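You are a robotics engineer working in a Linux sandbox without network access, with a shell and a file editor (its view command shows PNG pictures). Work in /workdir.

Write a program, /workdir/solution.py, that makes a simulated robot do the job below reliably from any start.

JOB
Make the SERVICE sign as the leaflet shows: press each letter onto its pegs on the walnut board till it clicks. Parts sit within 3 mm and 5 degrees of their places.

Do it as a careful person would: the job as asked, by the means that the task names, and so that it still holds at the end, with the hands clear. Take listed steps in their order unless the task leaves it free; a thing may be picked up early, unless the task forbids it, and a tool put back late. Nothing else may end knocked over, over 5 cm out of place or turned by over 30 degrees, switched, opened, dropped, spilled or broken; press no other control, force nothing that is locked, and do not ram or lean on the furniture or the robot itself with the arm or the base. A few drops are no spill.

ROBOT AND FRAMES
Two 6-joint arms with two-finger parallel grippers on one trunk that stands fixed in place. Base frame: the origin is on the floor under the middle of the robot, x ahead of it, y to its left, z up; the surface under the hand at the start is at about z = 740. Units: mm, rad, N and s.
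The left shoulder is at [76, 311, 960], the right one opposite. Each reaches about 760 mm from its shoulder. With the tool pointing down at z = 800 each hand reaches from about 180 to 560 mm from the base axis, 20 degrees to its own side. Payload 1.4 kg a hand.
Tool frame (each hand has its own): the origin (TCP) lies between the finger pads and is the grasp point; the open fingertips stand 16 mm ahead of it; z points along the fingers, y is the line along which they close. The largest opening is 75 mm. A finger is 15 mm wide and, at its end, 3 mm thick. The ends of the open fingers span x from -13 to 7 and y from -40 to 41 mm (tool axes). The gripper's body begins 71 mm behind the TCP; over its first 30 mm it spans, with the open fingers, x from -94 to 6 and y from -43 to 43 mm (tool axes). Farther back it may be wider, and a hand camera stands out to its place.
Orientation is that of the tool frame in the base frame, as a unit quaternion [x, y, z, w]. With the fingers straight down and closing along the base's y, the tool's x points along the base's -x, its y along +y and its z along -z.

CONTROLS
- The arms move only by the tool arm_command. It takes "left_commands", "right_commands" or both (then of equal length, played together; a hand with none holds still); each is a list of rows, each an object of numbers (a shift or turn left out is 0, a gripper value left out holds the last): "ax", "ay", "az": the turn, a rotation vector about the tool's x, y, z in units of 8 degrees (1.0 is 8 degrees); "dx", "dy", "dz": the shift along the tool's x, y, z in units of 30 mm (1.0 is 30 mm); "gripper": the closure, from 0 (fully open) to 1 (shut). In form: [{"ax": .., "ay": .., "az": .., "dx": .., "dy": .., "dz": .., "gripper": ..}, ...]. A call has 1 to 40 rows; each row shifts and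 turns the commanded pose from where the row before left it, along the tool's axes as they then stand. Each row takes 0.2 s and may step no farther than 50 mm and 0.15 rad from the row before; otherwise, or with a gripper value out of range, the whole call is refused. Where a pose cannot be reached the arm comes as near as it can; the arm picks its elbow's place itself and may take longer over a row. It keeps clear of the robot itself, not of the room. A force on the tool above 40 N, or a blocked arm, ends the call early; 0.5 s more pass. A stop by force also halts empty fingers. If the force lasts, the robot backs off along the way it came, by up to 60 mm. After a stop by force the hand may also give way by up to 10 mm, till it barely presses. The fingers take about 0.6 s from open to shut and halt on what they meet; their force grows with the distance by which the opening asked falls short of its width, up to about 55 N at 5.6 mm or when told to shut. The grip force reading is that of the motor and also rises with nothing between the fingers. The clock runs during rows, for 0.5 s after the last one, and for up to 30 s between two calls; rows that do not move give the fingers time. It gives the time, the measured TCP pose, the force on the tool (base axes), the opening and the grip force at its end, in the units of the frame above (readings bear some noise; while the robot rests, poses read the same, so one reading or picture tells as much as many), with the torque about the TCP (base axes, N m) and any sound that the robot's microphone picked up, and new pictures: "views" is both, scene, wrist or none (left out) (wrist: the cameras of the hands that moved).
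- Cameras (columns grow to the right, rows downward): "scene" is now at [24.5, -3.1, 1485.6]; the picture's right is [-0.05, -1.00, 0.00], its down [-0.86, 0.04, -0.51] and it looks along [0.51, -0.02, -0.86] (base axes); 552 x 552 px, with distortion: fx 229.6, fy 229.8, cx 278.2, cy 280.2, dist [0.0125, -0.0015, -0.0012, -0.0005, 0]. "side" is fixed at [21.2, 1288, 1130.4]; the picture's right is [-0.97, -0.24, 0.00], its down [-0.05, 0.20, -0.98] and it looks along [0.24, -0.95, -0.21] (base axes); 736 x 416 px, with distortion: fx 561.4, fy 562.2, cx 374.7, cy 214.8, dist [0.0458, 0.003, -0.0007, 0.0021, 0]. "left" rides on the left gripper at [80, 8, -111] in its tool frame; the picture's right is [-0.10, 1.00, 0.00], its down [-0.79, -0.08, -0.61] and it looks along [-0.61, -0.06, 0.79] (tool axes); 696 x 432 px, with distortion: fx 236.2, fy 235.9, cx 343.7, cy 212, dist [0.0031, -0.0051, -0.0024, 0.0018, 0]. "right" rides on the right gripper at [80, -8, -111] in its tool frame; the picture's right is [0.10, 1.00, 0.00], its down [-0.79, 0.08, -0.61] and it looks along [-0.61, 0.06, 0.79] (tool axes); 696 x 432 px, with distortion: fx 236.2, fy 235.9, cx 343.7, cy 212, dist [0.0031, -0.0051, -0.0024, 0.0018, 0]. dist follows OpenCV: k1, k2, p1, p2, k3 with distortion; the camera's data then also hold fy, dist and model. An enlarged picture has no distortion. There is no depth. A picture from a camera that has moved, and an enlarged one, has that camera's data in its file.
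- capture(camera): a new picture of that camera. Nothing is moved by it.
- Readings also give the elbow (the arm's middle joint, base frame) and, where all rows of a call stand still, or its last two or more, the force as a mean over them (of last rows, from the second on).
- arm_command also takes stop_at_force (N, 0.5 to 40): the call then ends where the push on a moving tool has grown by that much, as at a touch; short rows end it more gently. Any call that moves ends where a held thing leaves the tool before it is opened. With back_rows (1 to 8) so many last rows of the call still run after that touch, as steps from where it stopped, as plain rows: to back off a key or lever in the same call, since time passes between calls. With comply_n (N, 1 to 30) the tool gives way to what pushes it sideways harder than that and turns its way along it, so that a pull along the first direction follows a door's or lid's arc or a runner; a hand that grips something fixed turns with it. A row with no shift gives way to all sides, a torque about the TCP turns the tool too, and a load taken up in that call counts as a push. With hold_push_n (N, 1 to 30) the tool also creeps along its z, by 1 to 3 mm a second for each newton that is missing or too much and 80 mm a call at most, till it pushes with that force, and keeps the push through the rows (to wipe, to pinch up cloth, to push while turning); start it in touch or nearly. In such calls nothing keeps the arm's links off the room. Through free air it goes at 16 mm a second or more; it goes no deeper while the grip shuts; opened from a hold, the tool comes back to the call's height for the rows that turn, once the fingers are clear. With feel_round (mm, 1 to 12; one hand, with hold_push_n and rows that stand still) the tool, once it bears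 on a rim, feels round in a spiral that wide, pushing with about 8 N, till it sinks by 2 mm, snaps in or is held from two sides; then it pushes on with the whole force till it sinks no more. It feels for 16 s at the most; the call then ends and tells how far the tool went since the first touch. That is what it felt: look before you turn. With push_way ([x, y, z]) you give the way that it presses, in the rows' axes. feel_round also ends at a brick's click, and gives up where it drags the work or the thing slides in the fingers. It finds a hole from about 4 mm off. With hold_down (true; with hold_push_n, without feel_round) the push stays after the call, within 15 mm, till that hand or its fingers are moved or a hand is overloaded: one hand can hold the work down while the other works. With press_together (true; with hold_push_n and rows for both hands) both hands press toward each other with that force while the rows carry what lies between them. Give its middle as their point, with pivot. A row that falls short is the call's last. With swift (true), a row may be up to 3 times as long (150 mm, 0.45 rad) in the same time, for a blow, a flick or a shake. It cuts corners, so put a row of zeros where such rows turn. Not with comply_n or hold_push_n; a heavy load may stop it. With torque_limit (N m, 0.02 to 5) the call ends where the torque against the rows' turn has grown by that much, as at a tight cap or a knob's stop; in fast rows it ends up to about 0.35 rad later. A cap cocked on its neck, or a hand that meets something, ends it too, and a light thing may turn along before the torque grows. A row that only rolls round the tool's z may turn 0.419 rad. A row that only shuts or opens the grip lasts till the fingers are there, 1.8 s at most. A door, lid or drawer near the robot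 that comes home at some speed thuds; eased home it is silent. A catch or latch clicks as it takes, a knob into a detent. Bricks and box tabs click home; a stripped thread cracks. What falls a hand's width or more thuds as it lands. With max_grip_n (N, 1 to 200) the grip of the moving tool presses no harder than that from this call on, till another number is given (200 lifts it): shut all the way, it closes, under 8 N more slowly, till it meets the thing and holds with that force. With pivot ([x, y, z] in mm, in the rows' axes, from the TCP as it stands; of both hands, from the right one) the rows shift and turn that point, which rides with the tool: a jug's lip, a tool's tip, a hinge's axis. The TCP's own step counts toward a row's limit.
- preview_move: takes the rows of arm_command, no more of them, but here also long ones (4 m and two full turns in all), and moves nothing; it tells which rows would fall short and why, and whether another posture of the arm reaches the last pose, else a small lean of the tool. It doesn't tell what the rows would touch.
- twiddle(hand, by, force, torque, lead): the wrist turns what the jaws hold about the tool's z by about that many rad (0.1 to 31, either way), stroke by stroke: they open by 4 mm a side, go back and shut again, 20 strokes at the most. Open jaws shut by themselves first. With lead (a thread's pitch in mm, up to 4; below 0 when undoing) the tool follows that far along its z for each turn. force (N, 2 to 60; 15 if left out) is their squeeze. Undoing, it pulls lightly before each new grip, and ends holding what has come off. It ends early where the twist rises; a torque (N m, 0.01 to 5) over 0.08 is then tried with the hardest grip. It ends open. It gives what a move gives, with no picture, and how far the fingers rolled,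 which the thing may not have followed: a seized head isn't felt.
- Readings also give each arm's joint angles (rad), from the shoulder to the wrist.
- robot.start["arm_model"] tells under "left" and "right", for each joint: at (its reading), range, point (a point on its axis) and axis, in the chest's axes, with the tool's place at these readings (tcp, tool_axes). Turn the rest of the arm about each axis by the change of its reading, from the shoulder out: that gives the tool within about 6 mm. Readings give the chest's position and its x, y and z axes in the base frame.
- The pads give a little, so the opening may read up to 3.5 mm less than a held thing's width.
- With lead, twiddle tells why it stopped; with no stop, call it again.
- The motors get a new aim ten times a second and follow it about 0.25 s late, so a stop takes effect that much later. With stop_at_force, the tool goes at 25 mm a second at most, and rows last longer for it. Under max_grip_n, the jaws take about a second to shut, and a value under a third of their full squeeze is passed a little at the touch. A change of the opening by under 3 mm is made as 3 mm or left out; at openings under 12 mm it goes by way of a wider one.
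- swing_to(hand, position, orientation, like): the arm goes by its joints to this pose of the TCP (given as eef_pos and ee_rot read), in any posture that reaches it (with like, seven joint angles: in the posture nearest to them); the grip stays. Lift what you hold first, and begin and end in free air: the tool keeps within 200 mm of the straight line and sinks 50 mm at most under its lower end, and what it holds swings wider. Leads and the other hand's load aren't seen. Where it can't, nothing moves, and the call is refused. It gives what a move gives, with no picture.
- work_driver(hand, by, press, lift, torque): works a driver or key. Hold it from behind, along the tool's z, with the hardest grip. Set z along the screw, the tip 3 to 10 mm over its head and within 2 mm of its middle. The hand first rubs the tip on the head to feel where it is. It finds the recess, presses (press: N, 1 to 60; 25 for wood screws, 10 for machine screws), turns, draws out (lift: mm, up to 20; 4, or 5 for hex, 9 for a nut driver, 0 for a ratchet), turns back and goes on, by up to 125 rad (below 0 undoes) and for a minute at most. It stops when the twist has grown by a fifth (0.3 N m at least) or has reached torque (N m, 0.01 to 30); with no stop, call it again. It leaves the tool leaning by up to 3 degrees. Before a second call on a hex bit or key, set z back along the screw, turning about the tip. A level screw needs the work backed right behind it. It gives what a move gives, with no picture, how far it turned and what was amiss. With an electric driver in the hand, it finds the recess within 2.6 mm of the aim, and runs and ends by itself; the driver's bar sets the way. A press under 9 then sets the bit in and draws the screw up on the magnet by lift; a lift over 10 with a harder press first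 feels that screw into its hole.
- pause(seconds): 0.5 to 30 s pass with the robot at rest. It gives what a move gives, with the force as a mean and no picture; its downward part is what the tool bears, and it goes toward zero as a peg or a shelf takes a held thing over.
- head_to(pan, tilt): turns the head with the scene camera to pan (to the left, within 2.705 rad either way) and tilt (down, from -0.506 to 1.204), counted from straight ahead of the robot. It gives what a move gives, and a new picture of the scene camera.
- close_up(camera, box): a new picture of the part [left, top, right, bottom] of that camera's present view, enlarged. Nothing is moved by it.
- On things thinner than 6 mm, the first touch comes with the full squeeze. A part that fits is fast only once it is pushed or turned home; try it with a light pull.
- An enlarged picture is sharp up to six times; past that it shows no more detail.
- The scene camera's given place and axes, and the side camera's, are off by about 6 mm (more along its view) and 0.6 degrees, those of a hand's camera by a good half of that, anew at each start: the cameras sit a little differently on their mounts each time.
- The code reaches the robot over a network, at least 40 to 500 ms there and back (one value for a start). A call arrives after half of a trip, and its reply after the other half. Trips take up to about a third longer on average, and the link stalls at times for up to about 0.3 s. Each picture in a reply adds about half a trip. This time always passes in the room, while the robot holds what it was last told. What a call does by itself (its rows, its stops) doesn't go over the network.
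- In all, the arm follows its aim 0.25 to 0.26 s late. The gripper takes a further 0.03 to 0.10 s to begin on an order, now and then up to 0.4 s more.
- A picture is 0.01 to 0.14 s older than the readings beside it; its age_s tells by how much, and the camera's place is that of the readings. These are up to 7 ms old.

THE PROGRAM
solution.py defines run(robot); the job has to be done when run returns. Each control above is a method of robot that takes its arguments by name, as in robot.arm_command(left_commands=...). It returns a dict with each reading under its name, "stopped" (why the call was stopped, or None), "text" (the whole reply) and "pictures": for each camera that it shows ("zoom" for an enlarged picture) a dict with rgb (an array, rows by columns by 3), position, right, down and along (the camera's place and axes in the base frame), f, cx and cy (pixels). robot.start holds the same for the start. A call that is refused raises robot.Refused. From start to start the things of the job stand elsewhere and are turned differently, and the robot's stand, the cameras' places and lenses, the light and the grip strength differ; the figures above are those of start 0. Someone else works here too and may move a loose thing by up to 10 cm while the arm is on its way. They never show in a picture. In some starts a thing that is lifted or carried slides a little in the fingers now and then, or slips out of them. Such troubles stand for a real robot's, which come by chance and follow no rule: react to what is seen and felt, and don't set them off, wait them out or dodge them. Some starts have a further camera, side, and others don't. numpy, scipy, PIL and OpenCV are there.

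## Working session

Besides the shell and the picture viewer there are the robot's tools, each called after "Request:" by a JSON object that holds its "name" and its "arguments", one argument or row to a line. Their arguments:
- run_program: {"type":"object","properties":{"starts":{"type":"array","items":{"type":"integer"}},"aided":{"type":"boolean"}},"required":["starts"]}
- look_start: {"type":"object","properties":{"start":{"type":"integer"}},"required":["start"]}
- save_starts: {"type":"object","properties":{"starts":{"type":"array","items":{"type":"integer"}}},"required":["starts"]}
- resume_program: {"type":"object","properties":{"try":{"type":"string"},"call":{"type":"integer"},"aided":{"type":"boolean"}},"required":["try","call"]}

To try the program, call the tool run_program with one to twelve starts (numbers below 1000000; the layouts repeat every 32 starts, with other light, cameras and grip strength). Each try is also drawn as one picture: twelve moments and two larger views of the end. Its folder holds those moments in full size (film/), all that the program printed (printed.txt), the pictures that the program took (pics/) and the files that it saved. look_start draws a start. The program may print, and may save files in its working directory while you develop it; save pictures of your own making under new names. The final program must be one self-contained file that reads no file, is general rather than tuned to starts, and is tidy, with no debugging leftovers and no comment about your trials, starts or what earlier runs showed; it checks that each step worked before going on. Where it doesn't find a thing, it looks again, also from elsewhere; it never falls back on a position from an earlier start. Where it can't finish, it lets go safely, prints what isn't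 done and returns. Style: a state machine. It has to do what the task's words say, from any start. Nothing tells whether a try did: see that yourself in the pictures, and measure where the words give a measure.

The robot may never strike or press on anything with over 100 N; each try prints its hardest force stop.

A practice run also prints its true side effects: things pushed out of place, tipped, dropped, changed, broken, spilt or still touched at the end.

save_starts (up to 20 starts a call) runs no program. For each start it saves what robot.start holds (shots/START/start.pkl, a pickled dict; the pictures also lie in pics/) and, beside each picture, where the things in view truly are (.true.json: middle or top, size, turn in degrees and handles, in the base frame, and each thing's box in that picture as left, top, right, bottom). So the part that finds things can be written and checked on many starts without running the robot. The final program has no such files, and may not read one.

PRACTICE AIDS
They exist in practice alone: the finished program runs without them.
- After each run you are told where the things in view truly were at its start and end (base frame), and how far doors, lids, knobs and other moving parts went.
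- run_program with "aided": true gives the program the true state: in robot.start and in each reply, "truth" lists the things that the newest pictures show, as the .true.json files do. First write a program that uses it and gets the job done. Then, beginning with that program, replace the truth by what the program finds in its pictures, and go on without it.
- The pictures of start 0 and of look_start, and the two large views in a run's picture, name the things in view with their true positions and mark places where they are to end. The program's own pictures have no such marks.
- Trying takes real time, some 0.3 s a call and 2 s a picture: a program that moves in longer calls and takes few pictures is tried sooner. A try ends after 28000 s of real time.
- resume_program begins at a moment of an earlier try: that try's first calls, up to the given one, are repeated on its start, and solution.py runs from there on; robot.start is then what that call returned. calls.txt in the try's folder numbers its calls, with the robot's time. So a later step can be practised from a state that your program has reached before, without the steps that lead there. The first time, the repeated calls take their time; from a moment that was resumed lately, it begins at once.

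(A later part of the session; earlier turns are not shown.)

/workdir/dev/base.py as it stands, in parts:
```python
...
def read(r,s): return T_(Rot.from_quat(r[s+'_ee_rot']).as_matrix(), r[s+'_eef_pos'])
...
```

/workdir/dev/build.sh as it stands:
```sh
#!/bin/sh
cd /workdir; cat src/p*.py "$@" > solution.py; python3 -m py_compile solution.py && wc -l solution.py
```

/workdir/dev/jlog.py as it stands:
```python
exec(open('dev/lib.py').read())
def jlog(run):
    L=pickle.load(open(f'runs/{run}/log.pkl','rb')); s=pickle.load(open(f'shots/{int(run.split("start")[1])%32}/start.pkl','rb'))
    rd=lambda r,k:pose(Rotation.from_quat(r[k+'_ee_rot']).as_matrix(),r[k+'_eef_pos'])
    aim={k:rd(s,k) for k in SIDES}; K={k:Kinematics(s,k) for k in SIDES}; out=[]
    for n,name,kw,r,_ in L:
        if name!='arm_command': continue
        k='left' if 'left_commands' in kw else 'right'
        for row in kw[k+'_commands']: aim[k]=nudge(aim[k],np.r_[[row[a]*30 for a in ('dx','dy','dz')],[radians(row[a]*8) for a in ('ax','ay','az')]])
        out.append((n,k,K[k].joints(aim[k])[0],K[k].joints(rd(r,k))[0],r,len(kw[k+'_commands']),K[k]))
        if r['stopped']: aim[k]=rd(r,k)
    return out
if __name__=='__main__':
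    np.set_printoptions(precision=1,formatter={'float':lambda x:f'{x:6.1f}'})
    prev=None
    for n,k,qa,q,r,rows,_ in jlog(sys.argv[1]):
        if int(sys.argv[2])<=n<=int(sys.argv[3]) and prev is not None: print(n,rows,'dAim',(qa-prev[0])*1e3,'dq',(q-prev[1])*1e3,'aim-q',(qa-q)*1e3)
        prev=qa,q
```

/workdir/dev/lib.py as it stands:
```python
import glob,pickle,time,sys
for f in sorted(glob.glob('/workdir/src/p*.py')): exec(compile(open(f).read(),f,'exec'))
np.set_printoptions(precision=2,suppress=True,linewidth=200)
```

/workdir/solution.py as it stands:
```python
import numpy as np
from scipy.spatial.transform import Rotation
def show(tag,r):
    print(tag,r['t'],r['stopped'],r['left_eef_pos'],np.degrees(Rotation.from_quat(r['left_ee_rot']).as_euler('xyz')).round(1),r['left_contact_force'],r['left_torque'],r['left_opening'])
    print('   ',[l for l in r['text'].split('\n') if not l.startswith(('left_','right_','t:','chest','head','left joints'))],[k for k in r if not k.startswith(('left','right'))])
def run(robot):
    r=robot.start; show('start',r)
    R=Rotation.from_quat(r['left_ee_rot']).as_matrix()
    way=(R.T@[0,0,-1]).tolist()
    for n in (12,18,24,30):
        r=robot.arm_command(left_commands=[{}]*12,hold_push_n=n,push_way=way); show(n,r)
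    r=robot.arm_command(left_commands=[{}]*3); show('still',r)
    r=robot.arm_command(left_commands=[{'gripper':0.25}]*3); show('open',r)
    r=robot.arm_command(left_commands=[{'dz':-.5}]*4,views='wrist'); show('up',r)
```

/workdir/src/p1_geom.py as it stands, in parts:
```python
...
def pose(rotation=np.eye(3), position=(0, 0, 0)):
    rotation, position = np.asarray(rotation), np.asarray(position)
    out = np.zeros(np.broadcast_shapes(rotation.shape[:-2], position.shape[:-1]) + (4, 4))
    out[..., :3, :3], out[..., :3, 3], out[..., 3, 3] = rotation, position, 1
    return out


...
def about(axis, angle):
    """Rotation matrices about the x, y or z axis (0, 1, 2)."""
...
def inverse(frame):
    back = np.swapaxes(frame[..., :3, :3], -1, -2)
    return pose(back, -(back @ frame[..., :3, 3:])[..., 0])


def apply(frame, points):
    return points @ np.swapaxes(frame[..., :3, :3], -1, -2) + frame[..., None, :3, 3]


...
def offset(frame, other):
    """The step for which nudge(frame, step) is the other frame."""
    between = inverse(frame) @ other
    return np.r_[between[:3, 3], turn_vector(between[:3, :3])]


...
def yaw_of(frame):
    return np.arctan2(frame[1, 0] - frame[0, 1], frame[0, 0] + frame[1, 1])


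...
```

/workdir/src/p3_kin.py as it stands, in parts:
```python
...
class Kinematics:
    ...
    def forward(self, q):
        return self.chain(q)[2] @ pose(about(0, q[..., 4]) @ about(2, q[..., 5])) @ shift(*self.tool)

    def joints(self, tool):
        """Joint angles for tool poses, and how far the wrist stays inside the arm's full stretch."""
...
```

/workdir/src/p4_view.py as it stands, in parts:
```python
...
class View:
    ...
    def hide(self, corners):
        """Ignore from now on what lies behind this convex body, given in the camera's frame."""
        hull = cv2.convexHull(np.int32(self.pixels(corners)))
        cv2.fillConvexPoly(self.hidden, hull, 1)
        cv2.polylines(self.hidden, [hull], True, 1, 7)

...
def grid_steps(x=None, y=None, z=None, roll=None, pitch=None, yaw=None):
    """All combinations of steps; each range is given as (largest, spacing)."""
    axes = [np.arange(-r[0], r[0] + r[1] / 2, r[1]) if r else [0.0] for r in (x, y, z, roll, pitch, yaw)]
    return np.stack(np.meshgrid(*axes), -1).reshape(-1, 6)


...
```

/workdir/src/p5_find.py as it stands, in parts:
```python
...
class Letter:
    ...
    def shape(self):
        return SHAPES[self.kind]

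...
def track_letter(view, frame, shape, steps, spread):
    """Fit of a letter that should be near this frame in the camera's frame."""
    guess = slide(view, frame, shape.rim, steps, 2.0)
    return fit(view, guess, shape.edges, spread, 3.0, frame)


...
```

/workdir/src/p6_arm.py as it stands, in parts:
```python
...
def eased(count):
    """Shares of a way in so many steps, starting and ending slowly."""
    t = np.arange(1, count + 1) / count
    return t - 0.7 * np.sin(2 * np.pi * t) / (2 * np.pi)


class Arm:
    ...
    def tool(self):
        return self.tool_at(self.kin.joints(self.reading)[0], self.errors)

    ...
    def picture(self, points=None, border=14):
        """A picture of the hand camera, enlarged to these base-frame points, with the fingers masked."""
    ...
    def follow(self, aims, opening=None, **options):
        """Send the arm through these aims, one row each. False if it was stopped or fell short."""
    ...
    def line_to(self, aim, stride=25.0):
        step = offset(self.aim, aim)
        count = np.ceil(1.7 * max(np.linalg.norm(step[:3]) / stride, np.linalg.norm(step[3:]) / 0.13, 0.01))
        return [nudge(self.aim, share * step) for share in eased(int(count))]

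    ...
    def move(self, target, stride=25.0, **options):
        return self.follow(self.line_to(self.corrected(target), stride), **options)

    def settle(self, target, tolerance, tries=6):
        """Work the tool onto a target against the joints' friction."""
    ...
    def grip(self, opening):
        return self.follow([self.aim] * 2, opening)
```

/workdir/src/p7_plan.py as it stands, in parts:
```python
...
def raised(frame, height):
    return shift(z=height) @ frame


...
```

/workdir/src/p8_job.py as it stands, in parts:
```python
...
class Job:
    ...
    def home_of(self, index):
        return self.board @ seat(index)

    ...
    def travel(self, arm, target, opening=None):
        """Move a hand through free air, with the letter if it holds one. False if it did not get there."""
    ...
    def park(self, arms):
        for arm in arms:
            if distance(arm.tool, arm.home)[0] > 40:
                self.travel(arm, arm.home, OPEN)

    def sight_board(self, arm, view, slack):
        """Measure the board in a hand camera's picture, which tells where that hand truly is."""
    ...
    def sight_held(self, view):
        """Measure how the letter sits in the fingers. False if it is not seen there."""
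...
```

View /workdir/runs/013_start9/pics/006_zoom.png

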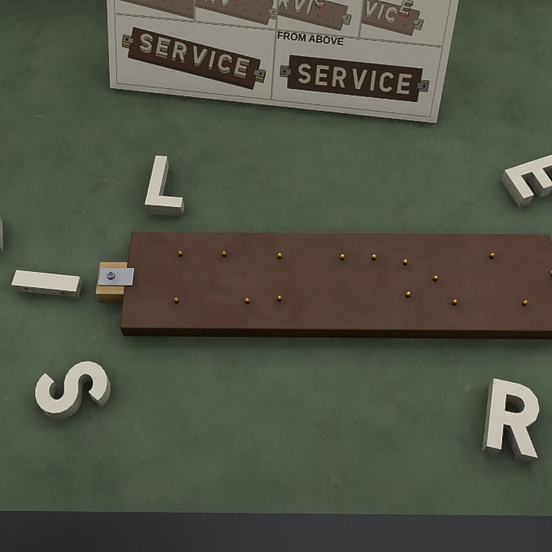

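```bash
cd /workdir; cat > dev/t_log.py <<'EOF'

import pickle, time, traceback, io
DEG=np.r_[1,1,1,57.3,57.3,57.3]
np.set_printoptions(precision=2,suppress=True,linewidth=200)
NC=[0]; T0=[0]; RESUME=None; RESUME_STATE=None; BASE={}
def note(*a): print(f'[{NC[0]} {T0[0]:.0f}s]',*a)
class Spy:
    def __init__(s,r): s.r=r; s.start=r.start; s.Refused=r.Refused; s.log=[]
    def __getattr__(s,n):
        def f(**k):
            out=getattr(s.r,n)(**k); NC[0]+=1; T0[0]=out.get('t',T0[0])
            s.log.append((NC[0],n,k,{a:b for a,b in out.items() if a!='pictures'},{c:{a:b for a,b in p.items() if a!='rgb'} for c,p in out.get('pictures',{}).items()}))
            if n=='arm_command':
                extra=[l for l in out['text'].split('\n') if l.strip() and not l.startswith(('left_','right_','t:','chest','head','left joints','right joints'))]
                if out['stopped'] or extra: note('   >>',out['stopped'],extra)
            return out
        return f
class _P(pickle.Pickler):
    def persistent_id(s,o):
        if isinstance(o,Spy): return 'robot'
        if isinstance(o,type) and o.__name__ in globals() and globals()[o.__name__] is o and o.__module__==Job.__module__: return 'cls:'+('JOB' if issubclass(o,Job) else o.__name__)
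        if isinstance(o,np.ndarray) and o.size>100000: return 'big'
        if isinstance(o,dict) and 'pictures' in o: return ('reply',{a:b for a,b in o.items() if a!='pictures'})
def _load(path,spy):
    class U(pickle.Unpickler):
        def persistent_load(s,i):
            if i=='robot': return spy
            if i=='big': return None
            if isinstance(i,tuple): return i[1]
            return globals()[i[4:]]
    return U(open(path,'rb')).load()
def run(robot):
    spy=Spy(robot)
    if RESUME:
        job,name,NC[0]=_load(RESUME,spy); fresh=JOB.__new__(JOB)
        for k,v in BASE.items(): job.__dict__.setdefault(k,v)
        state=getattr(job,RESUME_STATE or name)
    else:
        job=JOB(spy); state=job.first if hasattr(job,'first') else job.survey
    try:
        while state:
            f=open(f'ck_{NC[0]}_{state.__name__}.pkl','wb'); _P(f).dump((job,state.__name__,NC[0])); f.close()
            state=job.step(state) if hasattr(job,'step') else state()
    except Exception: print(traceback.format_exc())
    pickle.dump(spy.log,open('log.pkl','wb'))
    print('\n'*40)
JOB=Job
EOF
cat > dev/t_x2.py <<'EOF'
class JOB(Job):
    def look(self):
        arm,letter=self.arm,self.letter; home=self.home_of(self.place)
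        pts=np.vstack([apply(home,letter.shape.corners),apply(self.board,np.array([(PLACES[self.place][1]+a,b,0) for a in (-75,75) for b in (-60,60)]))])
        view=arm.picture(pts,6)
        a=self.sight_held(view); b=self.sight_board(arm,view,6)
        note('  letter vs home',offset(home,arm.tool@self.held)*DEG)
    def st(self,tag):
        arm=self.arm; home=self.home_of(self.place)
        note(tag,offset(home,arm.tool@self.held if self.held is not None else arm.tool)*DEG,'aim',offset(arm.reading,arm.aim)*DEG,'F',arm.reply[arm.side+'_contact_force'],arm.reply[arm.side+'_torque'],arm.opening)
    def align(self):
        arm,letter,hold=self.arm,self.letter,self.leg.hold; home=self.home_of(self.place)
        self.travel(arm,raised(home@inverse(self.held),30))
        self.look()
        for h in (16,13,11):
            arm.move(raised(home@inverse(self.held),h)); self.st(f'h{h}')
        self.look()
        for h in (9,7,5,3,1):
            arm.move(raised(home@inverse(self.held),h)); self.st(f'h{h}')
        self.look()
        return self.press
    def seated(self):
        arm,letter=self.arm,self.letter; home=self.home_of(self.place)
        view=arm.picture(apply(self.board,np.array([(PLACES[self.place][1]+a,b,c) for a in (-75,75) for b in (-60,60) for c in (0,20)])),6)
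        r=track_letter(view,inverse(view.pose)@home,letter.shape,grid_steps((4,1),(4,1),(8,2)),(5,5,5,.1,.1,.1)); view.hide(apply(r.frame,letter.shape.corners)); self.sight_board(arm,view,6)
        f=inverse(self.board)@view.pose@r.frame
        note('SEATED?',r.share,offset(home,view.pose@r.frame)*DEG)
    def press(self):
        arm,letter,hold=self.arm,self.letter,self.leg.hold; home=self.home_of(self.place)
        arm.grip(hold.grip.width+8); self.held=None
        arm.follow(arm.line_to(raised(arm.aim,35)))
        self.seated()
        base=home@hold.tool
        for peg in PLACES[self.place][2]:
            p=apply(self.board,np.array([(*peg,22+16)]))[0]
            R=about(2,yaw_of(base@pose(DOWN)))@DOWN
            T=pose(R,p)
            arm.move(raised(T,8),opening=0); arm.settle(raised(T,8),1,3); arm.move(T); self.st('touch')
            for k in range(12):
                arm.follow([raised(arm.aim,-2),raised(arm.aim,-4)]); self.st('p')
                if arm.reply[arm.side+'_contact_force'][2]>30: break
            arm.follow(arm.line_to(raised(arm.reading,25)))
            arm.move(raised(base,35),opening=75); self.seated()
        self.filled.append(self.place); self.letters.remove(letter)
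        return self.finish
EOF
dev/build.sh dev/t_log.py dev/t_x2.py
```

```text
1343 solution.py
```

Request:
{"name": "run_program", "arguments": {
  "starts": [9]
}}

```text
start 9: the program ran to its end; ended at 122 s after 81 calls; force stops 0; side effects: none; picture: runs/015_start9/film.png
truly, at the start (base frame, mm): letter s middle [308.0, 207.0, 749.0], turned -164.0 degrees; letter e middle [490.0, 352.0, 749.0], turned -168.0 degrees; letter r middle [280.0, -234.0, 749.0], turned -103.0 degrees; letter v middle [517.0, -503.0, 749.0], turned -99.0 degrees; letter i middle [432.0, 254.0, 747.0], turned -15.0 degrees; letter c middle [334.0, 430.0, 749.0], turned 82.0 degrees; letter e middle [577.0, -309.0, 749.0], turned -158.0 degrees; letter f middle [412.0, -392.0, 749.0], turned -96.0 degrees; letter l middle [565.0, 130.0, 749.0], turned -95.0 degrees
truly, at the end (base frame, mm): letter s middle [432.0, 107.0, 773.0], turned 91.0 degrees; letter e middle [490.0, 352.0, 749.0], turned -168.0 degrees; letter r middle [280.0, -234.0, 749.0], turned -103.0 degrees; letter v middle [517.0, -503.0, 749.0], turned -99.0 degrees; letter i middle [432.0, 254.0, 747.0], turned -15.0 degrees; letter c middle [334.0, 430.0, 749.0], turned 82.0 degrees; letter e middle [577.0, -309.0, 749.0], turned -158.0 degrees; letter l middle [565.0, 130.0, 749.0], turned -95.0 degrees; leaflet middle [791.0, -2.0, 873.0], turned -98.0 degrees; letter f middle [412.0, -392.0, 749.0], turned -96.0 degrees
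0.1, 16.3] [-0.06, 0.18, -0.02] 0.0
[57 99s] p [   1.48   33.16   15.2   -86.65 -156.79   -1.08] aim [-0.21 -0.47 14.89 -0.16 -0.65  0.1 ] F [-5.9, 0.8, 18.8] [-0.04, 0.18, -0.01] 0.0
[58 100s] p [   1.48   33.06   15.    -86.65 -156.79   -1.08] aim [-0.16 -0.49 18.69 -0.16 -0.65  0.1 ] F [-6.7, 0.9, 19.1] [-0.04, 0.18, -0.06] 0.0
[61 103s] board 0.84 [ 1.05 -1.1  -0.48  0.07  0.1  -0.27]
[61 103s] SEATED? 0.9361702127659575 [ 0.   -0.12  2.47  0.34  0.12  0.64]
[66 108s] touch [  0.72 -27.46  21.53  87.12 157.33   0.65] aim [-0.02 -1.53  3.97  0.77 -0.51  0.08] F [-0.1, -0.4, 0.6] [0.02, 0.04, -0.02] 0.0
[67 108s] p [  0.31 -27.26  18.05  87.12 157.33   0.65] aim [-0.4  -1.32  4.48  0.77 -0.51  0.08] F [1.1, -0.1, 0.8] [-0.01, -0.01, 0.04] 0.0
[68 110s] p [  1.11 -27.75  17.65  87.12 157.33   0.65] aim [ 0.5  -1.79  8.06  0.77 -0.51  0.08] F [-0.5, -0.5, 2.8] [0.02, 0.03, -0.02] 0.0
[69 110s] p [  1.21 -27.35  17.27  87.16 157.4    0.78] aim [ 0.23 -2.18 11.65  0.81 -0.62  0.08] F [-0.8, -0.1, 3.9] [0.0, 0.02, -0.02] 0.0
[70 111s] p [  0.81 -27.36  16.87  87.16 157.4    0.77] aim [ 0.05 -1.93 15.26  0.81 -0.62  0.08] F [-2.7, -0.9, 6.1] [0.0, -0.02, 0.02] 0.0
[71 112s] p [  1.   -27.65  16.38  87.2  157.47   0.9 ] aim [ 0.4  -2.02 18.75  0.84 -0.73  0.08] F [-2.4, -0.6, 9.0] [0.05, 0.04, -0.03] 0.0
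[72 113s] p [  0.5  -27.66  15.88  87.2  157.47   0.9 ] aim [ 0.15 -1.68 22.27  0.84 -0.73  0.08] F [-4.2, 0.3, 12.7] [0.02, 0.05, -0.02] 0.0
[73 114s] p [   0.5   -27.55   15.79  -86.98 -157.43   -0.9 ] aim [0. 0. 0. 0. 0. 0.] F [-4.5, 0.7, 13.3] [0.04, 0.04, 0.01] 0.0
[74 115s] p [   0.7   -27.64   15.52  -86.78 -157.08   -1.03] aim [ 0.18 -0.18  3.7  -0.12 -0.4  -0.  ] F [-4.5, 0.9, 14.9] [0.04, 0.06, 0.01] 0.0
[75 116s] p [   1.1   -27.53   15.14  -86.7  -156.94   -1.03] aim [ 0.29 -0.63  7.29 -0.2  -0.54 -0.01] F [-5.6, 1.4, 18.0] [0.01, 0.09, -0.01] 0.0
[76 117s] p [   1.2   -27.53   14.94  -86.66 -156.87   -0.9 ] aim [ 0.32 -0.77 11.09 -0.31 -0.57 -0.01] F [-7.8, 2.0, 20.6] [-0.01, 0.1, 0.0] 0.0
[77 118s] p [   1.4   -27.62   14.67  -86.5  -156.59   -0.9 ] aim [ 0.42 -0.9  14.79 -0.46 -0.86 -0.01] F [-7.4, 2.6, 21.8] [-0.01, 0.11, -0.02] 0.0
[78 119s] p [   1.4   -27.91   14.48  -86.38 -156.38   -1.02] aim [ 0.55 -0.77 18.6  -0.51 -1.11 -0.01] F [-8.3, 1.5, 25.0] [-0.02, 0.12, -0.02] 0.0
[81 122s] board 0.85 [0.2  0.43 0.09 0.11 0.02 0.14]
[81 122s] SEATED? 0.9148936170212766 [ 0.02  0.53  2.46  0.35 -0.12  1.12]
```

```bash
cd /workdir; ls runs/015_start9; sed -n '/held/,$p' runs/015_start9/printed.txt | cut -c1-170 | head -42
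cat >> dev/t_x2.py <<'EOF'
    def press2(self):
        arm,letter,hold=self.arm,self.letter,self.leg.hold; home=self.home_of(self.place)
        def push(n,rows=10):
            arm.reply=self.robot.arm_command(**{arm.side+'_commands':[{}]*rows},hold_push_n=n,push_way=(arm.tool[:3,:3].T@[0,0,-1]).tolist()); arm.aim=arm.reading; self.st(f'push {n}')
        for n in (12,16,19,22,25,28): 
            push(n)
            if 'heard' in arm.reply: break
        self.look()
        arm.follow([arm.aim]*2); self.st('still')
        for k in range(8):
            if arm.reply[arm.side+'_contact_force'][2]<4: break
            arm.follow([raised(arm.aim,6)]); arm.aim=arm.reading; self.st('ease')
        arm.grip(hold.grip.width+8); self.held=None
        arm.follow(arm.line_to(raised(arm.aim,35)))
        self.seated()
        base=home@hold.tool
        for peg in [np.mean(PLACES[self.place][2],0)]+PLACES[self.place][2]:
            p=apply(self.board,np.array([(*peg,22+16)]))[0]
            R=about(2,yaw_of(base@pose(DOWN)))@DOWN
            T=pose(R,p)
            arm.move(raised(T,8),opening=0); arm.settle(raised(T,8),1,3); arm.move(T); self.st('touch')
            for n in (15,22,30): push(n)
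            arm.follow(arm.line_to(raised(arm.reading,75))); arm.aim=arm.reading
            arm.move(raised(base,35),opening=75); self.seated()
        return self.finish
import glob
RESUME=glob.glob('/workdir/runs/015_start9/ck_*_press.pkl')[0]; RESUME_STATE='press2'
EOF
dev/build.sh dev/t_log.py dev/t_x2.py
```

```text
calls.txt
ck_0_survey.pkl
ck_22_approach.pkl
ck_22_choose.pkl
ck_24_grasp.pkl
ck_28_align.pkl
ck_40_press.pkl
ck_6_calibrate.pkl
ck_81_finish.pkl
film
film.png
log.pkl
pics
printed.txt
solution.py
[30 74s] held 0.95 [-0.53  0.81  0.07  0.36  0.38  0.  ]
[30 74s] board 0.75 [ 2.09 -2.27  4.01  0.63 -0.51 -0.15]
[30 74s]   letter vs home [-2.88  1.86 27.18 -0.96  0.76  0.32]
[31 76s] h16 [ 1.55  1.55 18.4   0.42  0.14 -0.14] aim [-0.07 -0.9   2.07 -0.18  0.3  -0.  ] F [0.1, 0.0, -1.0] [0.04, 0.0, -0.02] 45.5
[32 76s] h13 [-1.33  0.04 12.17  0.2   0.06 -0.03] aim [-0.62  0.23  1.08 -0.12  0.09 -0.02] F [-1.7, 0.5, -0.7] [0.01, 0.02, 0.02] 45.5
[33 77s] h11 [-0.75 -0.95  9.53  0.03  0.25 -0.  ] aim [ 0.05  1.39 -0.29 -0.31 -0.06 -0.07] F [0.1, 0.3, -0.1] [0.03, 0.04, 0.04] 45.5
[34 77s] held 0.95 [-0.08  0.    0.08  0.02 -0.31 -0.02]
[34 77s] board 0.81 [-0.6   1.   -0.45  0.12  0.06  0.22]
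[34 77s]   letter vs home [-0.25 -1.23  9.9  -0.04 -0.11 -0.23]
[35 78s] h9 [-0.22 -0.31  8.23 -0.32  0.02  0.01] aim [ 0.33  1.76 -0.93 -0.49  0.19 -0.09] F [-0.6, 0.6, -0.6] [-0.01, 0.02, -0.01] 45.5
[36 79s] h7 [ 1.59  1.68  8.9   0.28 -0.4  -0.06] aim [-0.56 -0.5   0.73 -0.    0.17 -0.04] F [-0.1, -0.9, 0.7] [0.02, 0.02, 0.0] 45.5
[37 80s] h5 [ 1.18  1.47  8.07  0.5  -0.33 -0.06] aim [-1.73 -2.35  3.45  0.55 -0.07  0.01] F [-1.5, 0.8, 2.4] [0.02, 0.11, 0.01] 45.5
[38 81s] h3 [ 1.21  1.28  7.73  0.37  0.12 -0.12] aim [-3.13 -4.1   7.88  0.68 -0.44 -0.1 ] F [-2.0, 1.0, 3.5] [-0.01, 0.08, -0.01] 45.5
[39 82s] h1 [0.11 1.97 7.29 0.53 0.01 0.22] aim [-5.97 -5.53 13.52  0.92 -0.89  0.17] F [-2.8, -1.1, 8.9] [-0.01, 0.22, -0.02] 45.5
[40 82s] held 0.95 [ 0.02  0.01 -0.02 -0.06  0.18 -0.01]
[40 82s] board 0.74 [-1.71  0.9  -1.02 -0.1  -0.    0.15]
[40 82s]   letter vs home [1.78 1.53 8.24 0.54 0.16 0.06]
[43 85s] board 0.81 [ 0.85 -0.72  1.57  0.01 -0.03 -0.08]
[43 85s] SEATED? 0.9101123595505618 [-0.06 -0.03  2.51  0.3  -0.17 -0.45]
[46 88s] touch [  1.21  31.26  21.39  86.99 157.38   0.2 ] aim [ 0.22 -2.32  3.35  0.2   0.25  0.29] F [-0.4, -0.1, 0.8] [0.01, 0.02, 0.02] 0.0
[47 89s] p [  1.19  32.15  18.32  86.99 157.38   0.71] aim [-0.53 -2.85  4.23  0.48  0.09  0.29] F [-0.5, 0.4, 1.7] [0.0, 0.0, -0.01] 0.0
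[48 90s] p [  1.39  32.95  17.63  87.03 157.45   0.83] aim [-1.06 -3.54  7.52  0.52 -0.02  0.29] F [-0.5, -1.2, 3.6] [-0.04, 0.08, -0.04] 0.0
[49 91s] p [  1.49  32.95  17.33  87.03 157.45   0.83] aim [-0.97 -3.72 11.21  0.52 -0.02  0.29] F [0.1, 0.2, 4.9] [-0.03, 0.08, 0.0] 0.0
[50 92s] p [  1.6   32.95  17.14  87.22 157.44   0.7 ] aim [-0.9  -3.86 15.02  0.41 -0.05  0.18] F [-0.3, 0.0, 6.6] [-0.02, 0.04, -0.01] 0.0
[51 93s] p [  1.39  33.05  16.94  87.22 157.44   0.96] aim [-1.08 -3.88 18.81  0.55 -0.13  0.18] F [-0.8, -0.3, 8.3] [-0.04, 0.08, -0.01] 0.0
[52 94s] p [  1.29  33.15  16.65  87.22 157.44   0.96] aim [-1.19 -3.95 22.51  0.55 -0.13  0.18] F [-2.6, 0.4, 10.0] [-0.06, 0.08, -0.06] 0.0
[53 95s] p [   1.39   32.95   16.26  -87.12 -157.27   -0.83] aim [0. 0. 0. 0. 0. 0.] F [-3.2, -0.1, 11.3] [-0.05, 0.15, -0.03] 0.0
[54 96s] p [   1.48   32.95   16.08  -87.   -156.97   -1.08] aim [ 0.05 -0.16  3.8  -0.01 -0.36 -0.04] F [-2.7, 0.5, 12.4] [-0.04, 0.14, -0.06] 0.0
[55 97s] p [   1.68   32.96   15.79  -86.73 -156.93   -1.08] aim [ 0.13 -0.4   7.49 -0.09 -0.51  0.1 ] F [-3.3, 0.7, 13.6] [-0.04, 0.15, -0.02] 0.0
[56 98s] p [   1.48   33.16   15.49  -86.73 -156.93   -1.08] aim [-0.16 -0.42 11.19 -0.09 -0.51  0.1 ] F [-4.9, -0.1, 16.3] [-0.06, 0.18, -0.02] 0.0
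[57 99s] p [   1.48   33.16   15.2   -86.65 -156.79   -1.08] aim [-0.21 -0.47 14.89 -0.16 -0.65  0.1 ] F [-5.9, 0.8, 18.8] [-0.04, 0.18, -0.01] 0.0
[58 100s] p [   1.48   33.06   15.    -86.65 -156.79   -1.08] aim [-0.16 -0.49 18.69 -0.16 -0.65  0.1 ] F [-6.7, 0.9, 19.1] [-0.04, 0.18, -0.06] 0.0
[61 103s] board 0.84 [ 1.05 -1.1  -0.48  0.07  0.1  -0.27]
[61 103s] SEATED? 0.9361702127659575 [ 0.   -0.12  2.47  0.34  0.12  0.64]
[66 108s] touch [  0.72 -27.46  21.53  87.12 157.33   0.65] aim [-0.02 -1.53  3.97  0.77 -0.51  0.08] F [-0.1, -0.4, 0.6] [0.02, 0.04, -0.02] 0.0
[67 108s] p [  0.31 -27.26  18.05  87.12 157.33   0.65] aim [-0.4  -1.32  4.48  0.77 -0.51  0.08] F [1.1, -0.1, 0.8] [-0.01, -0.01, 0.04] 0.0
[68 110s] p [  1.11 -27.75  17.65  87.12 157.33   0.65] aim [ 0.5  -1.79  8.06  0.77 -0.51  0.08] F [-0.5, -0.5, 2.8] [0.02, 0.03, -0.02] 0.0
[69 110s] p [  1.21 -27.35  17.27  87.16 157.4    0.78] aim [ 0.23 -2.18 11.65  0.81 -0.62  0.08] F [-0.8, -0.1, 3.9] [0.0, 0.02, -0.02] 0.0
[70 111s] p [  0.81 -27.36  16.87  87.16 157.4    0.77] aim [ 0.05 -1.93 15.26  0.81 -0.62  0.08] F [-2.7, -0.9, 6.1] [0.0, -0.02, 0.02] 0.0
[71 112s] p [  1.   -27.65  16.38  87.2  157.47   0.9 ] aim [ 0.4  -2.02 18.75  0.84 -0.73  0.08] F [-2.4, -0.6, 9.0] [0.05, 0.04, -0.03] 0.0
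[72 113s] p [  0.5  -27.66  15.88  87.2  157.47   0.9 ] aim [ 0.15 -1.68 22.27  0.84 -0.73  0.08] F [-4.2, 0.3, 12.7] [0.02, 0.05, -0.02] 0.0
[73 114s] p [   0.5   -27.55   15.79  -86.98 -157.43   -0.9 ] aim [0. 0. 0. 0. 0. 0.] F [-4.5, 0.7, 13.3] [0.04, 0.04, 0.01] 0.0
1370 solution.py
```

```bash
cd /workdir; python3 - <<'EOF'
s=open('dev/t_x2.py').read()
s=s.replace("        for n in (12,16,19,22,25,28): ","""        arm.follow([raised(arm.aim,6)]); arm.grip(hold.grip.width+10)
        T=raised(home@inverse(self.held),2.5); arm.move(raised(T,3)); arm.settle(T,1,3); arm.grip(0); self.st('regrip'); self.look()
        for n in (12,16,19,22,25,28): """)
open('dev/t_x2.py','w').write(s)
EOF
dev/build.sh dev/t_log.py dev/t_x2.py
```

```text
1372 solution.py
```

Request:
{"name": "resume_program", "arguments": {
  "try": "015_start9",
  "call": 40
}}

```text
start 9: the program ran to its end; ended at 159 s after 56 calls; force stops 0; side effects: none; picture: runs/016_start9/film.png
truly, at the start (base frame, mm): letter s middle [308.0, 207.0, 749.0], turned -164.0 degrees; letter e middle [490.0, 352.0, 749.0], turned -168.0 degrees; letter r middle [280.0, -234.0, 749.0], turned -103.0 degrees; letter v middle [517.0, -503.0, 749.0], turned -99.0 degrees; letter i middle [432.0, 254.0, 747.0], turned -15.0 degrees; letter c middle [334.0, 430.0, 749.0], turned 82.0 degrees; letter e middle [577.0, -309.0, 749.0], turned -158.0 degrees; letter f middle [412.0, -392.0, 749.0], turned -96.0 degrees; letter l middle [565.0, 130.0, 749.0], turned -95.0 degrees
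truly, at the end (base frame, mm): letter s middle [432.0, 107.0, 772.0], turned 90.0 degrees; letter e middle [490.0, 352.0, 749.0], turned -168.0 degrees; letter r middle [280.0, -234.0, 749.0], turned -103.0 degrees; letter v middle [517.0, -503.0, 749.0], turned -99.0 degrees; letter i middle [432.0, 254.0, 747.0], turned -15.0 degrees; letter c middle [334.0, 430.0, 749.0], turned 82.0 degrees; letter e middle [577.0, -309.0, 749.0], turned -158.0 degrees; letter l middle [565.0, 130.0, 749.0], turned -95.0 degrees; leaflet middle [791.0, -2.0, 873.0], turned -98.0 degrees; letter f middle [412.0, -392.0, 749.0], turned -96.0 degrees
9  5.21  0.94  0.79  0.09] aim [0. 0. 0. 0. 0. 0.] F [-1.9, -0.9, 5.2] [-0.08, -0.01, -0.04] 45.5
[64 113s] ease [-0.15  0.67  5.64  1.09  0.71  0.08] aim [0. 0. 0. 0. 0. 0.] F [-0.7, -1.6, 3.2] [0.05, 0.04, 0.06] 45.5
[67 115s] board 0.8 [-0.46  0.45  3.07  0.34  0.23 -0.03]
[67 115s] SEATED? 0.9361702127659575 [-0.23  0.25  2.57  0.42  0.22 -0.27]
[71 119s] touch [  -0.5     0.11   18.48  -87.22 -157.4     0.16] aim [-4.98 -0.08  0.93  0.61  0.53  0.18] F [-0.2, 0.4, 1.2] [0.01, 0.0, -0.01] 0.0
[72 122s] push 15 [  -0.42    0.43   16.08  -86.32 -156.97   -0.36] aim [0. 0. 0. 0. 0. 0.] F [-3.8, 0.5, 14.4] [-0.03, 0.15, -0.02] 0.0
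[73 124s]    >> None ['heard: snap']
[73 124s] push 22 [  -0.54   -0.06   14.14  -86.08 -156.55   -0.36] aim [0. 0. 0. 0. 0. 0.] F [-6.3, 0.8, 21.2] [-0.09, 0.18, -0.02] 0.0
[74 127s] push 30 [  -0.46   -0.22   12.62  -85.65 -155.77   -0.24] aim [0. 0. 0. 0. 0. 0.] F [-10.3, 0.9, 29.6] [-0.07, 0.22, -0.06] 0.0
[77 130s] board 0.89 [ 1.83 -1.28 -0.14  0.04  0.06 -0.23]
[77 130s] SEATED? 0.925531914893617 [ 0.06  0.08  1.34  0.5   0.04 -0.02]
[80 133s] touch [  1.5   30.3   21.64  87.43 156.98   0.09] aim [-0.95 -5.77  7.91  0.86  0.05 -0.26] F [0.0, -0.3, 1.2] [0.03, 0.02, 0.0] 0.0
[81 136s] push 15 [  1.01  30.47  15.04  87.29 157.43   0.09] aim [0. 0. 0. 0. 0. 0.] F [-5.2, 1.6, 13.8] [0.01, 0.08, -0.04] 0.0
[82 138s] push 22 [   1.48   30.21   14.05  -86.96 -156.51   -0.35] aim [0. 0. 0. 0. 0. 0.] F [-6.4, 0.9, 21.1] [-0.04, 0.17, -0.05] 0.0
[83 141s] push 30 [   1.38   30.22   12.99  -86.65 -156.31   -0.36] aim [0. 0. 0. 0. 0. 0.] F [-11.0, 2.0, 28.5] [-0.05, 0.24, -0.09] 0.0
[86 144s] board 0.85 [ 0.02 -0.83  0.02 -0.01 -0.07 -0.18]
[86 144s] SEATED? 0.9468085106382979 [ 0.02  0.07  1.32  0.5   0.08 -0.04]
[90 148s] touch [  0.15 -29.84  19.58  87.48 157.11  -0.93] aim [ 1.01 -2.15  5.26  0.56  0.47 -0.15] F [-0.7, 0.2, -0.1] [-0.03, -0.02, -0.05] 0.0
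[91 150s] push 15 [   0.44  -29.45   15.2   -87.27 -157.1     0.41] aim [0. 0. 0. 0. 0. 0.] F [-3.9, 0.8, 14.1] [-0.04, 0.12, 0.01] 0.0
[92 153s] push 22 [   1.02  -29.6    14.3   -86.91 -156.47    0.27] aim [0. 0. 0. 0. 0. 0.] F [-6.2, 1.0, 21.3] [-0.07, 0.21, -0.04] 0.0
[93 156s] push 30 [   0.82  -29.88   12.36  -86.72 -156.12    0.64] aim [0. 0. 0. 0. 0. 0.] F [-10.2, 1.8, 29.7] [-0.05, 0.28, -0.06] 0.0
[96 159s] board 0.89 [ 0.04  0.15 -0.54  0.13  0.03  0.05]
[96 159s] SEATED? 0.8936170212765957 [-0.03  0.14  1.53  0.54 -0.33  0.03]
```

```bash
cd /workdir; cut -c1-170 runs/016_start9/printed.txt | head -28; ls runs/016_start9/pics | grep png; 
```

```text
[47 88s] regrip [ 0.29  0.24  1.27 -0.21 -0.15 -0.19] aim [ 2.07 -1.14  2.02 -0.05  0.41 -0.39] F [-0.7, 0.5, 0.1] [-0.04, 0.03, 0.01] 45.5
[48 88s] held 0.96 [-0.44  0.46  2.13  0.4   0.02  0.22]
[48 88s] board 0.79 [-0.12  0.    0.56  0.07  0.12 -0.04]
[48 88s]   letter vs home [-0.05  0.59  2.5   0.15 -0.21  0.08]
[49 92s] push 12 [0.17 0.48 1.12 0.55 0.49 0.15] aim [0. 0. 0. 0. 0. 0.] F [-5.8, 0.3, 11.3] [-0.05, 0.09, -0.01] 45.5
[50 94s] push 16 [0.39 0.37 0.7  0.82 0.8  0.17] aim [0. 0. 0. 0. 0. 0.] F [-9.4, 2.3, 15.7] [-0.35, -0.02, -0.17] 45.5
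[51 97s] push 19 [0.41 0.15 0.5  1.19 1.15 0.18] aim [0. 0. 0. 0. 0. 0.] F [-10.5, 0.9, 18.7] [-0.41, -0.06, -0.21] 45.5
[52 99s] push 22 [ 0.63 -0.06  0.17  1.44  1.57  0.24] aim [0. 0. 0. 0. 0. 0.] F [-12.1, 1.7, 22.4] [-0.48, -0.02, -0.24] 45.5
[53 102s] push 25 [ 0.95 -0.17  0.17  1.78  2.03  0.26] aim [0. 0. 0. 0. 0. 0.] F [-14.0, 2.4, 24.4] [-0.56, -0.08, -0.3] 45.5
[54 105s] push 28 [ 1.29 -0.28  0.15  2.07  2.7   0.34] aim [0. 0. 0. 0. 0. 0.] F [-14.4, 1.1, 28.2] [-0.59, -0.05, -0.26] 45.5
[55 105s] held 0.96 [ 0.02  0.01 -0.02 -0.05 -0.02  0.03]
[55 105s] board 0.78 [ 0.32  0.09 -2.23 -0.46 -0.39  0.09]
[55 105s]   letter vs home [ 1.05 -0.18  3.44  2.37  2.96  0.27]
[56 106s] still [ 1.06 -0.28  3.47  2.45  3.1   0.28] aim [ 0.08  0.05  0.02 -0.08 -0.14 -0.01] F [-14.9, 1.1, 29.0] [-0.64, -0.1, -0.29] 45.5
[57 107s] ease [ 1.19 -0.28  3.96  2.45  3.11  0.17] aim [0. 0. 0. 0. 0. 0.] F [-11.6, 0.7, 23.2] [-0.51, -0.06, -0.24] 45.5
[58 108s] ease [0.86 0.02 4.2  2.29 2.83 0.16] aim [0. 0. 0. 0. 0. 0.] F [-12.3, 0.1, 21.5] [-0.46, -0.09, -0.17] 45.5
[59 108s] ease [0.85 0.02 4.67 2.21 2.69 0.15] aim [0. 0. 0. 0. 0. 0.] F [-8.9, -1.1, 18.1] [-0.38, -0.05, -0.19] 45.5
[60 109s] ease [0.7  0.13 4.51 2.04 2.39 0.21] aim [0. 0. 0. 0. 0. 0.] F [-9.3, -0.8, 17.9] [-0.41, -0.02, -0.16] 45.5
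[61 110s] ease [0.42 0.44 4.87 1.68 1.59 0.16] aim [0. 0. 0. 0. 0. 0.] F [-5.7, -1.2, 12.3] [-0.21, -0.04, -0.11] 45.5
[62 111s] ease [-0.01  0.46  4.94  1.32  1.13  0.1 ] aim [0. 0. 0. 0. 0. 0.] F [-3.9, -0.4, 9.7] [-0.13, 0.01, -0.08] 45.5
[63 112s] ease [-0.24  0.69  5.21  0.94  0.79  0.09] aim [0. 0. 0. 0. 0. 0.] F [-1.9, -0.9, 5.2] [-0.08, -0.01, -0.04] 45.5
[64 113s] ease [-0.15  0.67  5.64  1.09  0.71  0.08] aim [0. 0. 0. 0. 0. 0.] F [-0.7, -1.6, 3.2] [0.05, 0.04, 0.06] 45.5
[67 115s] board 0.8 [-0.46  0.45  3.07  0.34  0.23 -0.03]
[67 115s] SEATED? 0.9361702127659575 [-0.23  0.25  2.57  0.42  0.22 -0.27]
[71 119s] touch [  -0.5     0.11   18.48  -87.22 -157.4     0.16] aim [-4.98 -0.08  0.93  0.61  0.53  0.18] F [-0.2, 0.4, 1.2] [0.01, 0.0, -0.01] 0.0
[72 122s] push 15 [  -0.42    0.43   16.08  -86.32 -156.97   -0.36] aim [0. 0. 0. 0. 0. 0.] F [-3.8, 0.5, 14.4] [-0.03, 0.15, -0.02] 0.0
[73 124s]    >> None ['heard: snap']
[73 124s] push 22 [  -0.54   -0.06   14.14  -86.08 -156.55   -0.36] aim [0. 0. 0. 0. 0. 0.] F [-6.3, 0.8, 21.2] [-0.09, 0.18, -0.02] 0.0
052_zoom.png
061_zoom.png
071_zoom.png
085_zoom.png
097_zoom.png
108_zoom.png
119_zoom.png
```

```bash
cd /workdir; python3 dev/jlog.py 015_start9 25 58; grep -n SEATED runs/013_start9/printed.txt
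```

```text
25 3 dAim [  -7.4   92.3   40.4 -122.9   -5.0   -0.8] dq [  -9.6   90.2   40.8 -124.4   -2.4    0.9] aim-q [  -0.1    5.3    6.9   -6.0   -4.7    3.9]
26 7 dAim [   2.1   57.6   10.7  -65.1   -2.6   -1.7] dq [   0.7   57.0   14.3  -68.6   -4.0    0.9] aim-q [   1.4    5.9    3.3   -2.5   -3.3    1.3]
27 2 dAim [   0.0    0.0    0.0    0.0    0.0    0.0] dq [   2.2    4.9   -4.2    5.2    0.4    0.2] aim-q [  -0.8    1.0    7.5   -7.7   -3.7    1.0]
28 4 dAim [  -1.2 -143.8  -39.8  178.2    1.1   -3.3] dq [  -1.4 -133.3  -33.6  168.9    0.3    0.5] aim-q [  -0.6   -9.5    1.3    1.6   -3.0   -2.8]
29 25 dAim [-190.2   37.8  -48.4 -277.0 -146.8 1674.4] dq [-187.5   29.6  -52.8 -261.8 -139.6 1671.4] aim-q [  -3.3   -1.2    5.7  -13.5  -10.2    0.3]
31 1 dAim [  -8.4   13.2   37.6  -71.7   -0.1   -2.9] dq [ -11.7   11.6   31.5  -68.1   -6.4   -3.4] aim-q [   0.0    0.4   11.8  -17.1   -3.8    0.8]
32 1 dAim [   3.0    8.4    9.2  -13.3    6.4    0.0] dq [   4.7    7.0   17.5  -22.8    3.6    2.4] aim-q [  -1.6    1.8    3.5   -7.6   -1.0   -1.5]
33 1 dAim [  -1.7    5.9   -6.3    2.9    2.8   -2.5] dq [  -3.2    8.0   -1.3   -1.6   -1.0   -3.7] aim-q [  -0.1   -0.2   -1.4   -3.1    2.8   -0.3]
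35 1 dAim [   0.3    7.3   -7.8    1.8   -2.3   -3.7] dq [   1.5   10.0  -11.0    6.7    1.0   -2.9] aim-q [  -1.3   -2.9    1.7   -8.0   -0.5   -1.1]
36 1 dAim [  -1.2    2.3    4.7  -11.4   -3.3   -0.8] dq [  -0.7   -1.0    1.6  -13.4   -0.7    0.5] aim-q [  -1.8    0.3    4.9   -5.9   -3.0   -2.4]
37 1 dAim [  -0.5    8.2    4.7   -4.4   -2.5   -1.3] dq [  -0.8    0.2    5.8   -8.3   -3.3   -0.5] aim-q [  -1.5    8.3    3.7   -2.1   -2.2   -3.2]
38 1 dAim [   0.3   12.9    0.4   -2.6    0.8   -0.8] dq [  -2.2    4.8   -6.4    8.5   -4.8   -0.7] aim-q [   0.9   16.4   10.5  -13.2    3.5   -3.3]
39 1 dAim [   2.3   13.4    7.9  -17.4    5.6   -0.2] dq [   2.7    0.5    2.4   -5.6   -0.5   -3.4] aim-q [   0.5   29.3   16.0  -25.0    9.5   -0.2]
41 2 dAim [   0.0    0.0    0.0    0.0    0.0    0.0] dq [  -2.4   -1.9   -1.8    4.4   -3.0   -0.5] aim-q [   3.0   31.2   17.8  -29.4   12.5    0.2]
42 3 dAim [   0.0  -83.9  -29.9  113.8    0.0    0.0] dq [  -0.6  -41.6   -8.1   77.4    7.7   -0.9] aim-q [   3.5  -11.1   -4.0    7.0    4.8    1.2]
44 4 dAim [ 141.2  141.2 -324.8  232.2  202.3  130.7] dq [ 139.7  124.3 -322.0  235.7  205.7  126.5] aim-q [   5.0    5.8   -6.9    3.5    1.4    5.4]
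45 1 dAim [   1.5   14.5   -1.4   -3.7   -4.4    4.0] dq [   4.3   17.6   -8.4    3.6   -0.9    4.5] aim-q [   2.2    2.6    0.1   -3.8   -2.1    4.9]
46 1 dAim [  -2.8   11.3   17.1  -31.9   -3.5   -0.4] dq [  -1.4   14.0    1.2  -21.0   -0.2   -1.5] aim-q [   0.8   -0.1   16.0  -14.8   -5.4    5.9]
47 2 dAim [   0.0    7.4    4.7  -12.1    0.0    0.0] dq [   1.0    3.8    7.7  -17.1   -0.2    0.9] aim-q [  -0.2    3.5   13.1   -9.8   -5.2    5.0]
48 2 dAim [   0.0    7.5    4.5  -12.0    0.0    0.0] dq [  -0.0    3.0   -2.0   -2.4   -1.5   -0.0] aim-q [  -0.1    8.0   19.5  -19.3   -3.7    5.0]
49 2 dAim [   0.0    7.7    4.2  -11.9    0.0    0.0] dq [  -0.2    0.7    0.0   -0.8   -0.0   -0.2] aim-q [   0.1   15.0   23.6  -30.4   -3.7    5.3]
50 2 dAim [   0.0    7.8    3.9  -11.8    0.0    0.0] dq [  -0.6    1.5   -1.8    1.7   -1.4    1.3] aim-q [   0.7   21.2   29.4  -43.9   -2.4    4.0]
51 2 dAim [   0.0    8.0    3.7  -11.7    0.0    0.0] dq [   0.5   -1.9    4.7   -5.6   -0.1    0.5] aim-q [   0.2   31.1   28.4  -50.0   -2.3    3.5]
52 2 dAim [  -0.0    8.1    3.4  -11.6    0.0    0.0] dq [   0.3    0.7    0.1   -0.8    0.0    0.3] aim-q [  -0.1   38.6   31.8  -60.8   -2.3    3.2]
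53 2 dAim [   0.0    8.3    3.2  -11.5    0.0    0.0] dq [  -2.1    1.8   -1.0    0.7   -4.2   -2.0] aim-q [   2.0   45.0   35.9  -72.9    1.9    5.2]
54 2 dAim [  -0.0    8.3    3.1  -11.5   -0.0   -0.0] dq [  -2.4   -1.2    4.3   -5.7   -5.8   -1.8] aim-q [   4.4   54.5   34.8  -78.7    7.8    7.0]
55 2 dAim [  -0.0    8.5    2.9  -11.4   -0.0   -0.0] dq [  -1.6    1.5   -0.9   -0.5   -2.9   -4.1] aim-q [   6.0   61.5   38.6  -89.5   10.6   11.1]
56 2 dAim [  -0.0    8.6    2.6  -11.2   -0.0   -0.0] dq [   0.6    0.8   -0.1   -0.7    0.0    0.6] aim-q [   5.4   69.3   41.3 -100.0   10.6   10.4]
57 2 dAim [  -0.0    8.7    2.4  -11.1   -0.0   -0.0] dq [  -1.1    0.9    0.3   -1.0   -2.8   -1.1] aim-q [   6.5   77.2   43.5 -110.2   13.5   11.5]
58 2 dAim [  -0.0    8.9    2.2  -11.0   -0.0   -0.0] dq [  -0.1    0.1    0.8   -0.8   -0.0   -0.1] aim-q [   6.6   86.0   44.8 -120.3   13.5   11.6]
107:[61 99s] SEATED? 0.9042553191489362 [-0.25  0.04  2.67  0.45 -0.25 -0.43]
190:[107 145s] SEATED? 1.0 [ 0.42 -0.18  0.07  1.19 -0.25 -0.24]
268:[147 191s] SEATED? 0.9920634920634921 [-0.14  0.27  0.35  1.19 -0.39 -0.17]
```

```bash
cd /workdir; cat > dev/t_x3.py <<'EOF'
class JOB(Job):
    def first(self):
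        arm=self.arms[0]; self.fixtures=[STAND]
        out=[]
        rng=np.random.default_rng(1)
        def go(qs,tag):
            arm.follow(list(arm.kin.forward(np.array(qs))))
            out.append((tag,qs[-1].copy(),len(qs),np.array(arm.reply['left_joint angles']),arm.kin.joints(arm.reading)[0],arm.reading))
        self.park([self.arms[1]])
        T=pose(about(2,0.3)@about(1,-0.2)@DOWN,(450,100,850))
        self.travel(arm,T)
        q=arm.kin.joints(T)[0]
        go([q,q],'start')
        for s in (1,-1,1):
            for k in range(16):
                q=q+s*0.003; go([q],'ramp')
        for k in range(4): go([q]*3,'still')
        for rows in (1,4):
            for k in range(30):
                d=rng.normal(size=6)*0.014; d-=0.2*(q-arm.kin.joints(T)[0])
                go([q+d*e for e in eased(rows)],f'rand{rows}'); q=q+d
        pickle.dump(out,open('sysid.pkl','wb'))
EOF
dev/build.sh dev/t_log.py dev/t_x3.py
```

```text
1320 solution.py
```

Request:
{"name": "run_program", "arguments": {
  "starts": [9,4]
}}

```text
start 9: the program ran to its end; ended at 120 s after 115 calls; force stops 0; side effects: none; picture: runs/017_start9/film.png
truly, at the start (base frame, mm): letter s middle [308.0, 207.0, 749.0], turned -164.0 degrees; letter e middle [490.0, 352.0, 749.0], turned -168.0 degrees; letter r middle [280.0, -234.0, 749.0], turned -103.0 degrees; letter v middle [517.0, -503.0, 749.0], turned -99.0 degrees; letter i middle [432.0, 254.0, 747.0], turned -15.0 degrees; letter c middle [334.0, 430.0, 749.0], turned 82.0 degrees; letter e middle [577.0, -309.0, 749.0], turned -158.0 degrees; letter f middle [412.0, -392.0, 749.0], turned -96.0 degrees; letter l middle [565.0, 130.0, 749.0], turned -95.0 degrees
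truly, at the end (base frame, mm): letter s middle [308.0, 207.0, 749.0], turned -164.0 degrees; letter e middle [490.0, 352.0, 749.0], turned -168.0 degrees; letter r middle [280.0, -234.0, 749.0], turned -103.0 degrees; letter v middle [517.0, -503.0, 749.0], turned -99.0 degrees; letter i middle [432.0, 254.0, 747.0], turned -15.0 degrees; letter c middle [334.0, 430.0, 749.0], turned 82.0 degrees; letter e middle [577.0, -309.0, 749.0], turned -158.0 degrees; letter l middle [565.0, 130.0, 749.0], turned -95.0 degrees; leaflet middle [791.0, -2.0, 873.0], turned -98.0 degrees; letter f middle [412.0, -392.0, 749.0], turned -96.0 degrees
[0 0s] travel right [ 120.  -520.   999.9] 22 90.7
[1 5s] travel left [450. 100. 850.] 20 119.8

start 4: the program ran to its end; ended at 121 s after 115 calls; force stops 0; side effects: none; picture: runs/017_start4/film.png
truly, at the start (base frame, mm): letter s middle [671.0, -66.0, 749.0], turned -16.0 degrees; letter e middle [318.0, -85.0, 749.0], turned 175.0 degrees; letter r middle [652.0, -174.0, 749.0], turned -29.0 degrees; letter v middle [287.0, -505.0, 749.0], turned -55.0 degrees; letter i middle [619.0, 379.0, 747.0], turned -125.0 degrees; letter c middle [495.0, 301.0, 749.0], turned -111.0 degrees; letter e middle [357.0, -337.0, 749.0], turned 144.0 degrees; letter l middle [615.0, 80.0, 749.0], turned -95.0 degrees; letter f middle [462.0, -442.0, 749.0], turned -96.0 degrees
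truly, at the end (base frame, mm): letter s middle [671.0, -66.0, 749.0], turned -16.0 degrees; letter e middle [318.0, -85.0, 749.0], turned 175.0 degrees; letter r middle [652.0, -174.0, 749.0], turned -29.0 degrees; letter v middle [287.0, -505.0, 749.0], turned -55.0 degrees; letter i middle [619.0, 379.0, 747.0], turned -125.0 degrees; letter c middle [495.0, 301.0, 749.0], turned -111.0 degrees; letter e middle [357.0, -337.0, 749.0], turned 144.0 degrees; letter l middle [615.0, 80.0, 749.0], turned -95.0 degrees; leaflet middle [839.0, -47.0, 873.0], turned -88.0 degrees; letter f middle [462.0, -442.0, 749.0], turned -96.0 degrees
[0 0s] travel right [ 119.9 -519.9  999.9] 21 27.5
[1 5s] travel left [450. 100. 850.] 8 148.5
```

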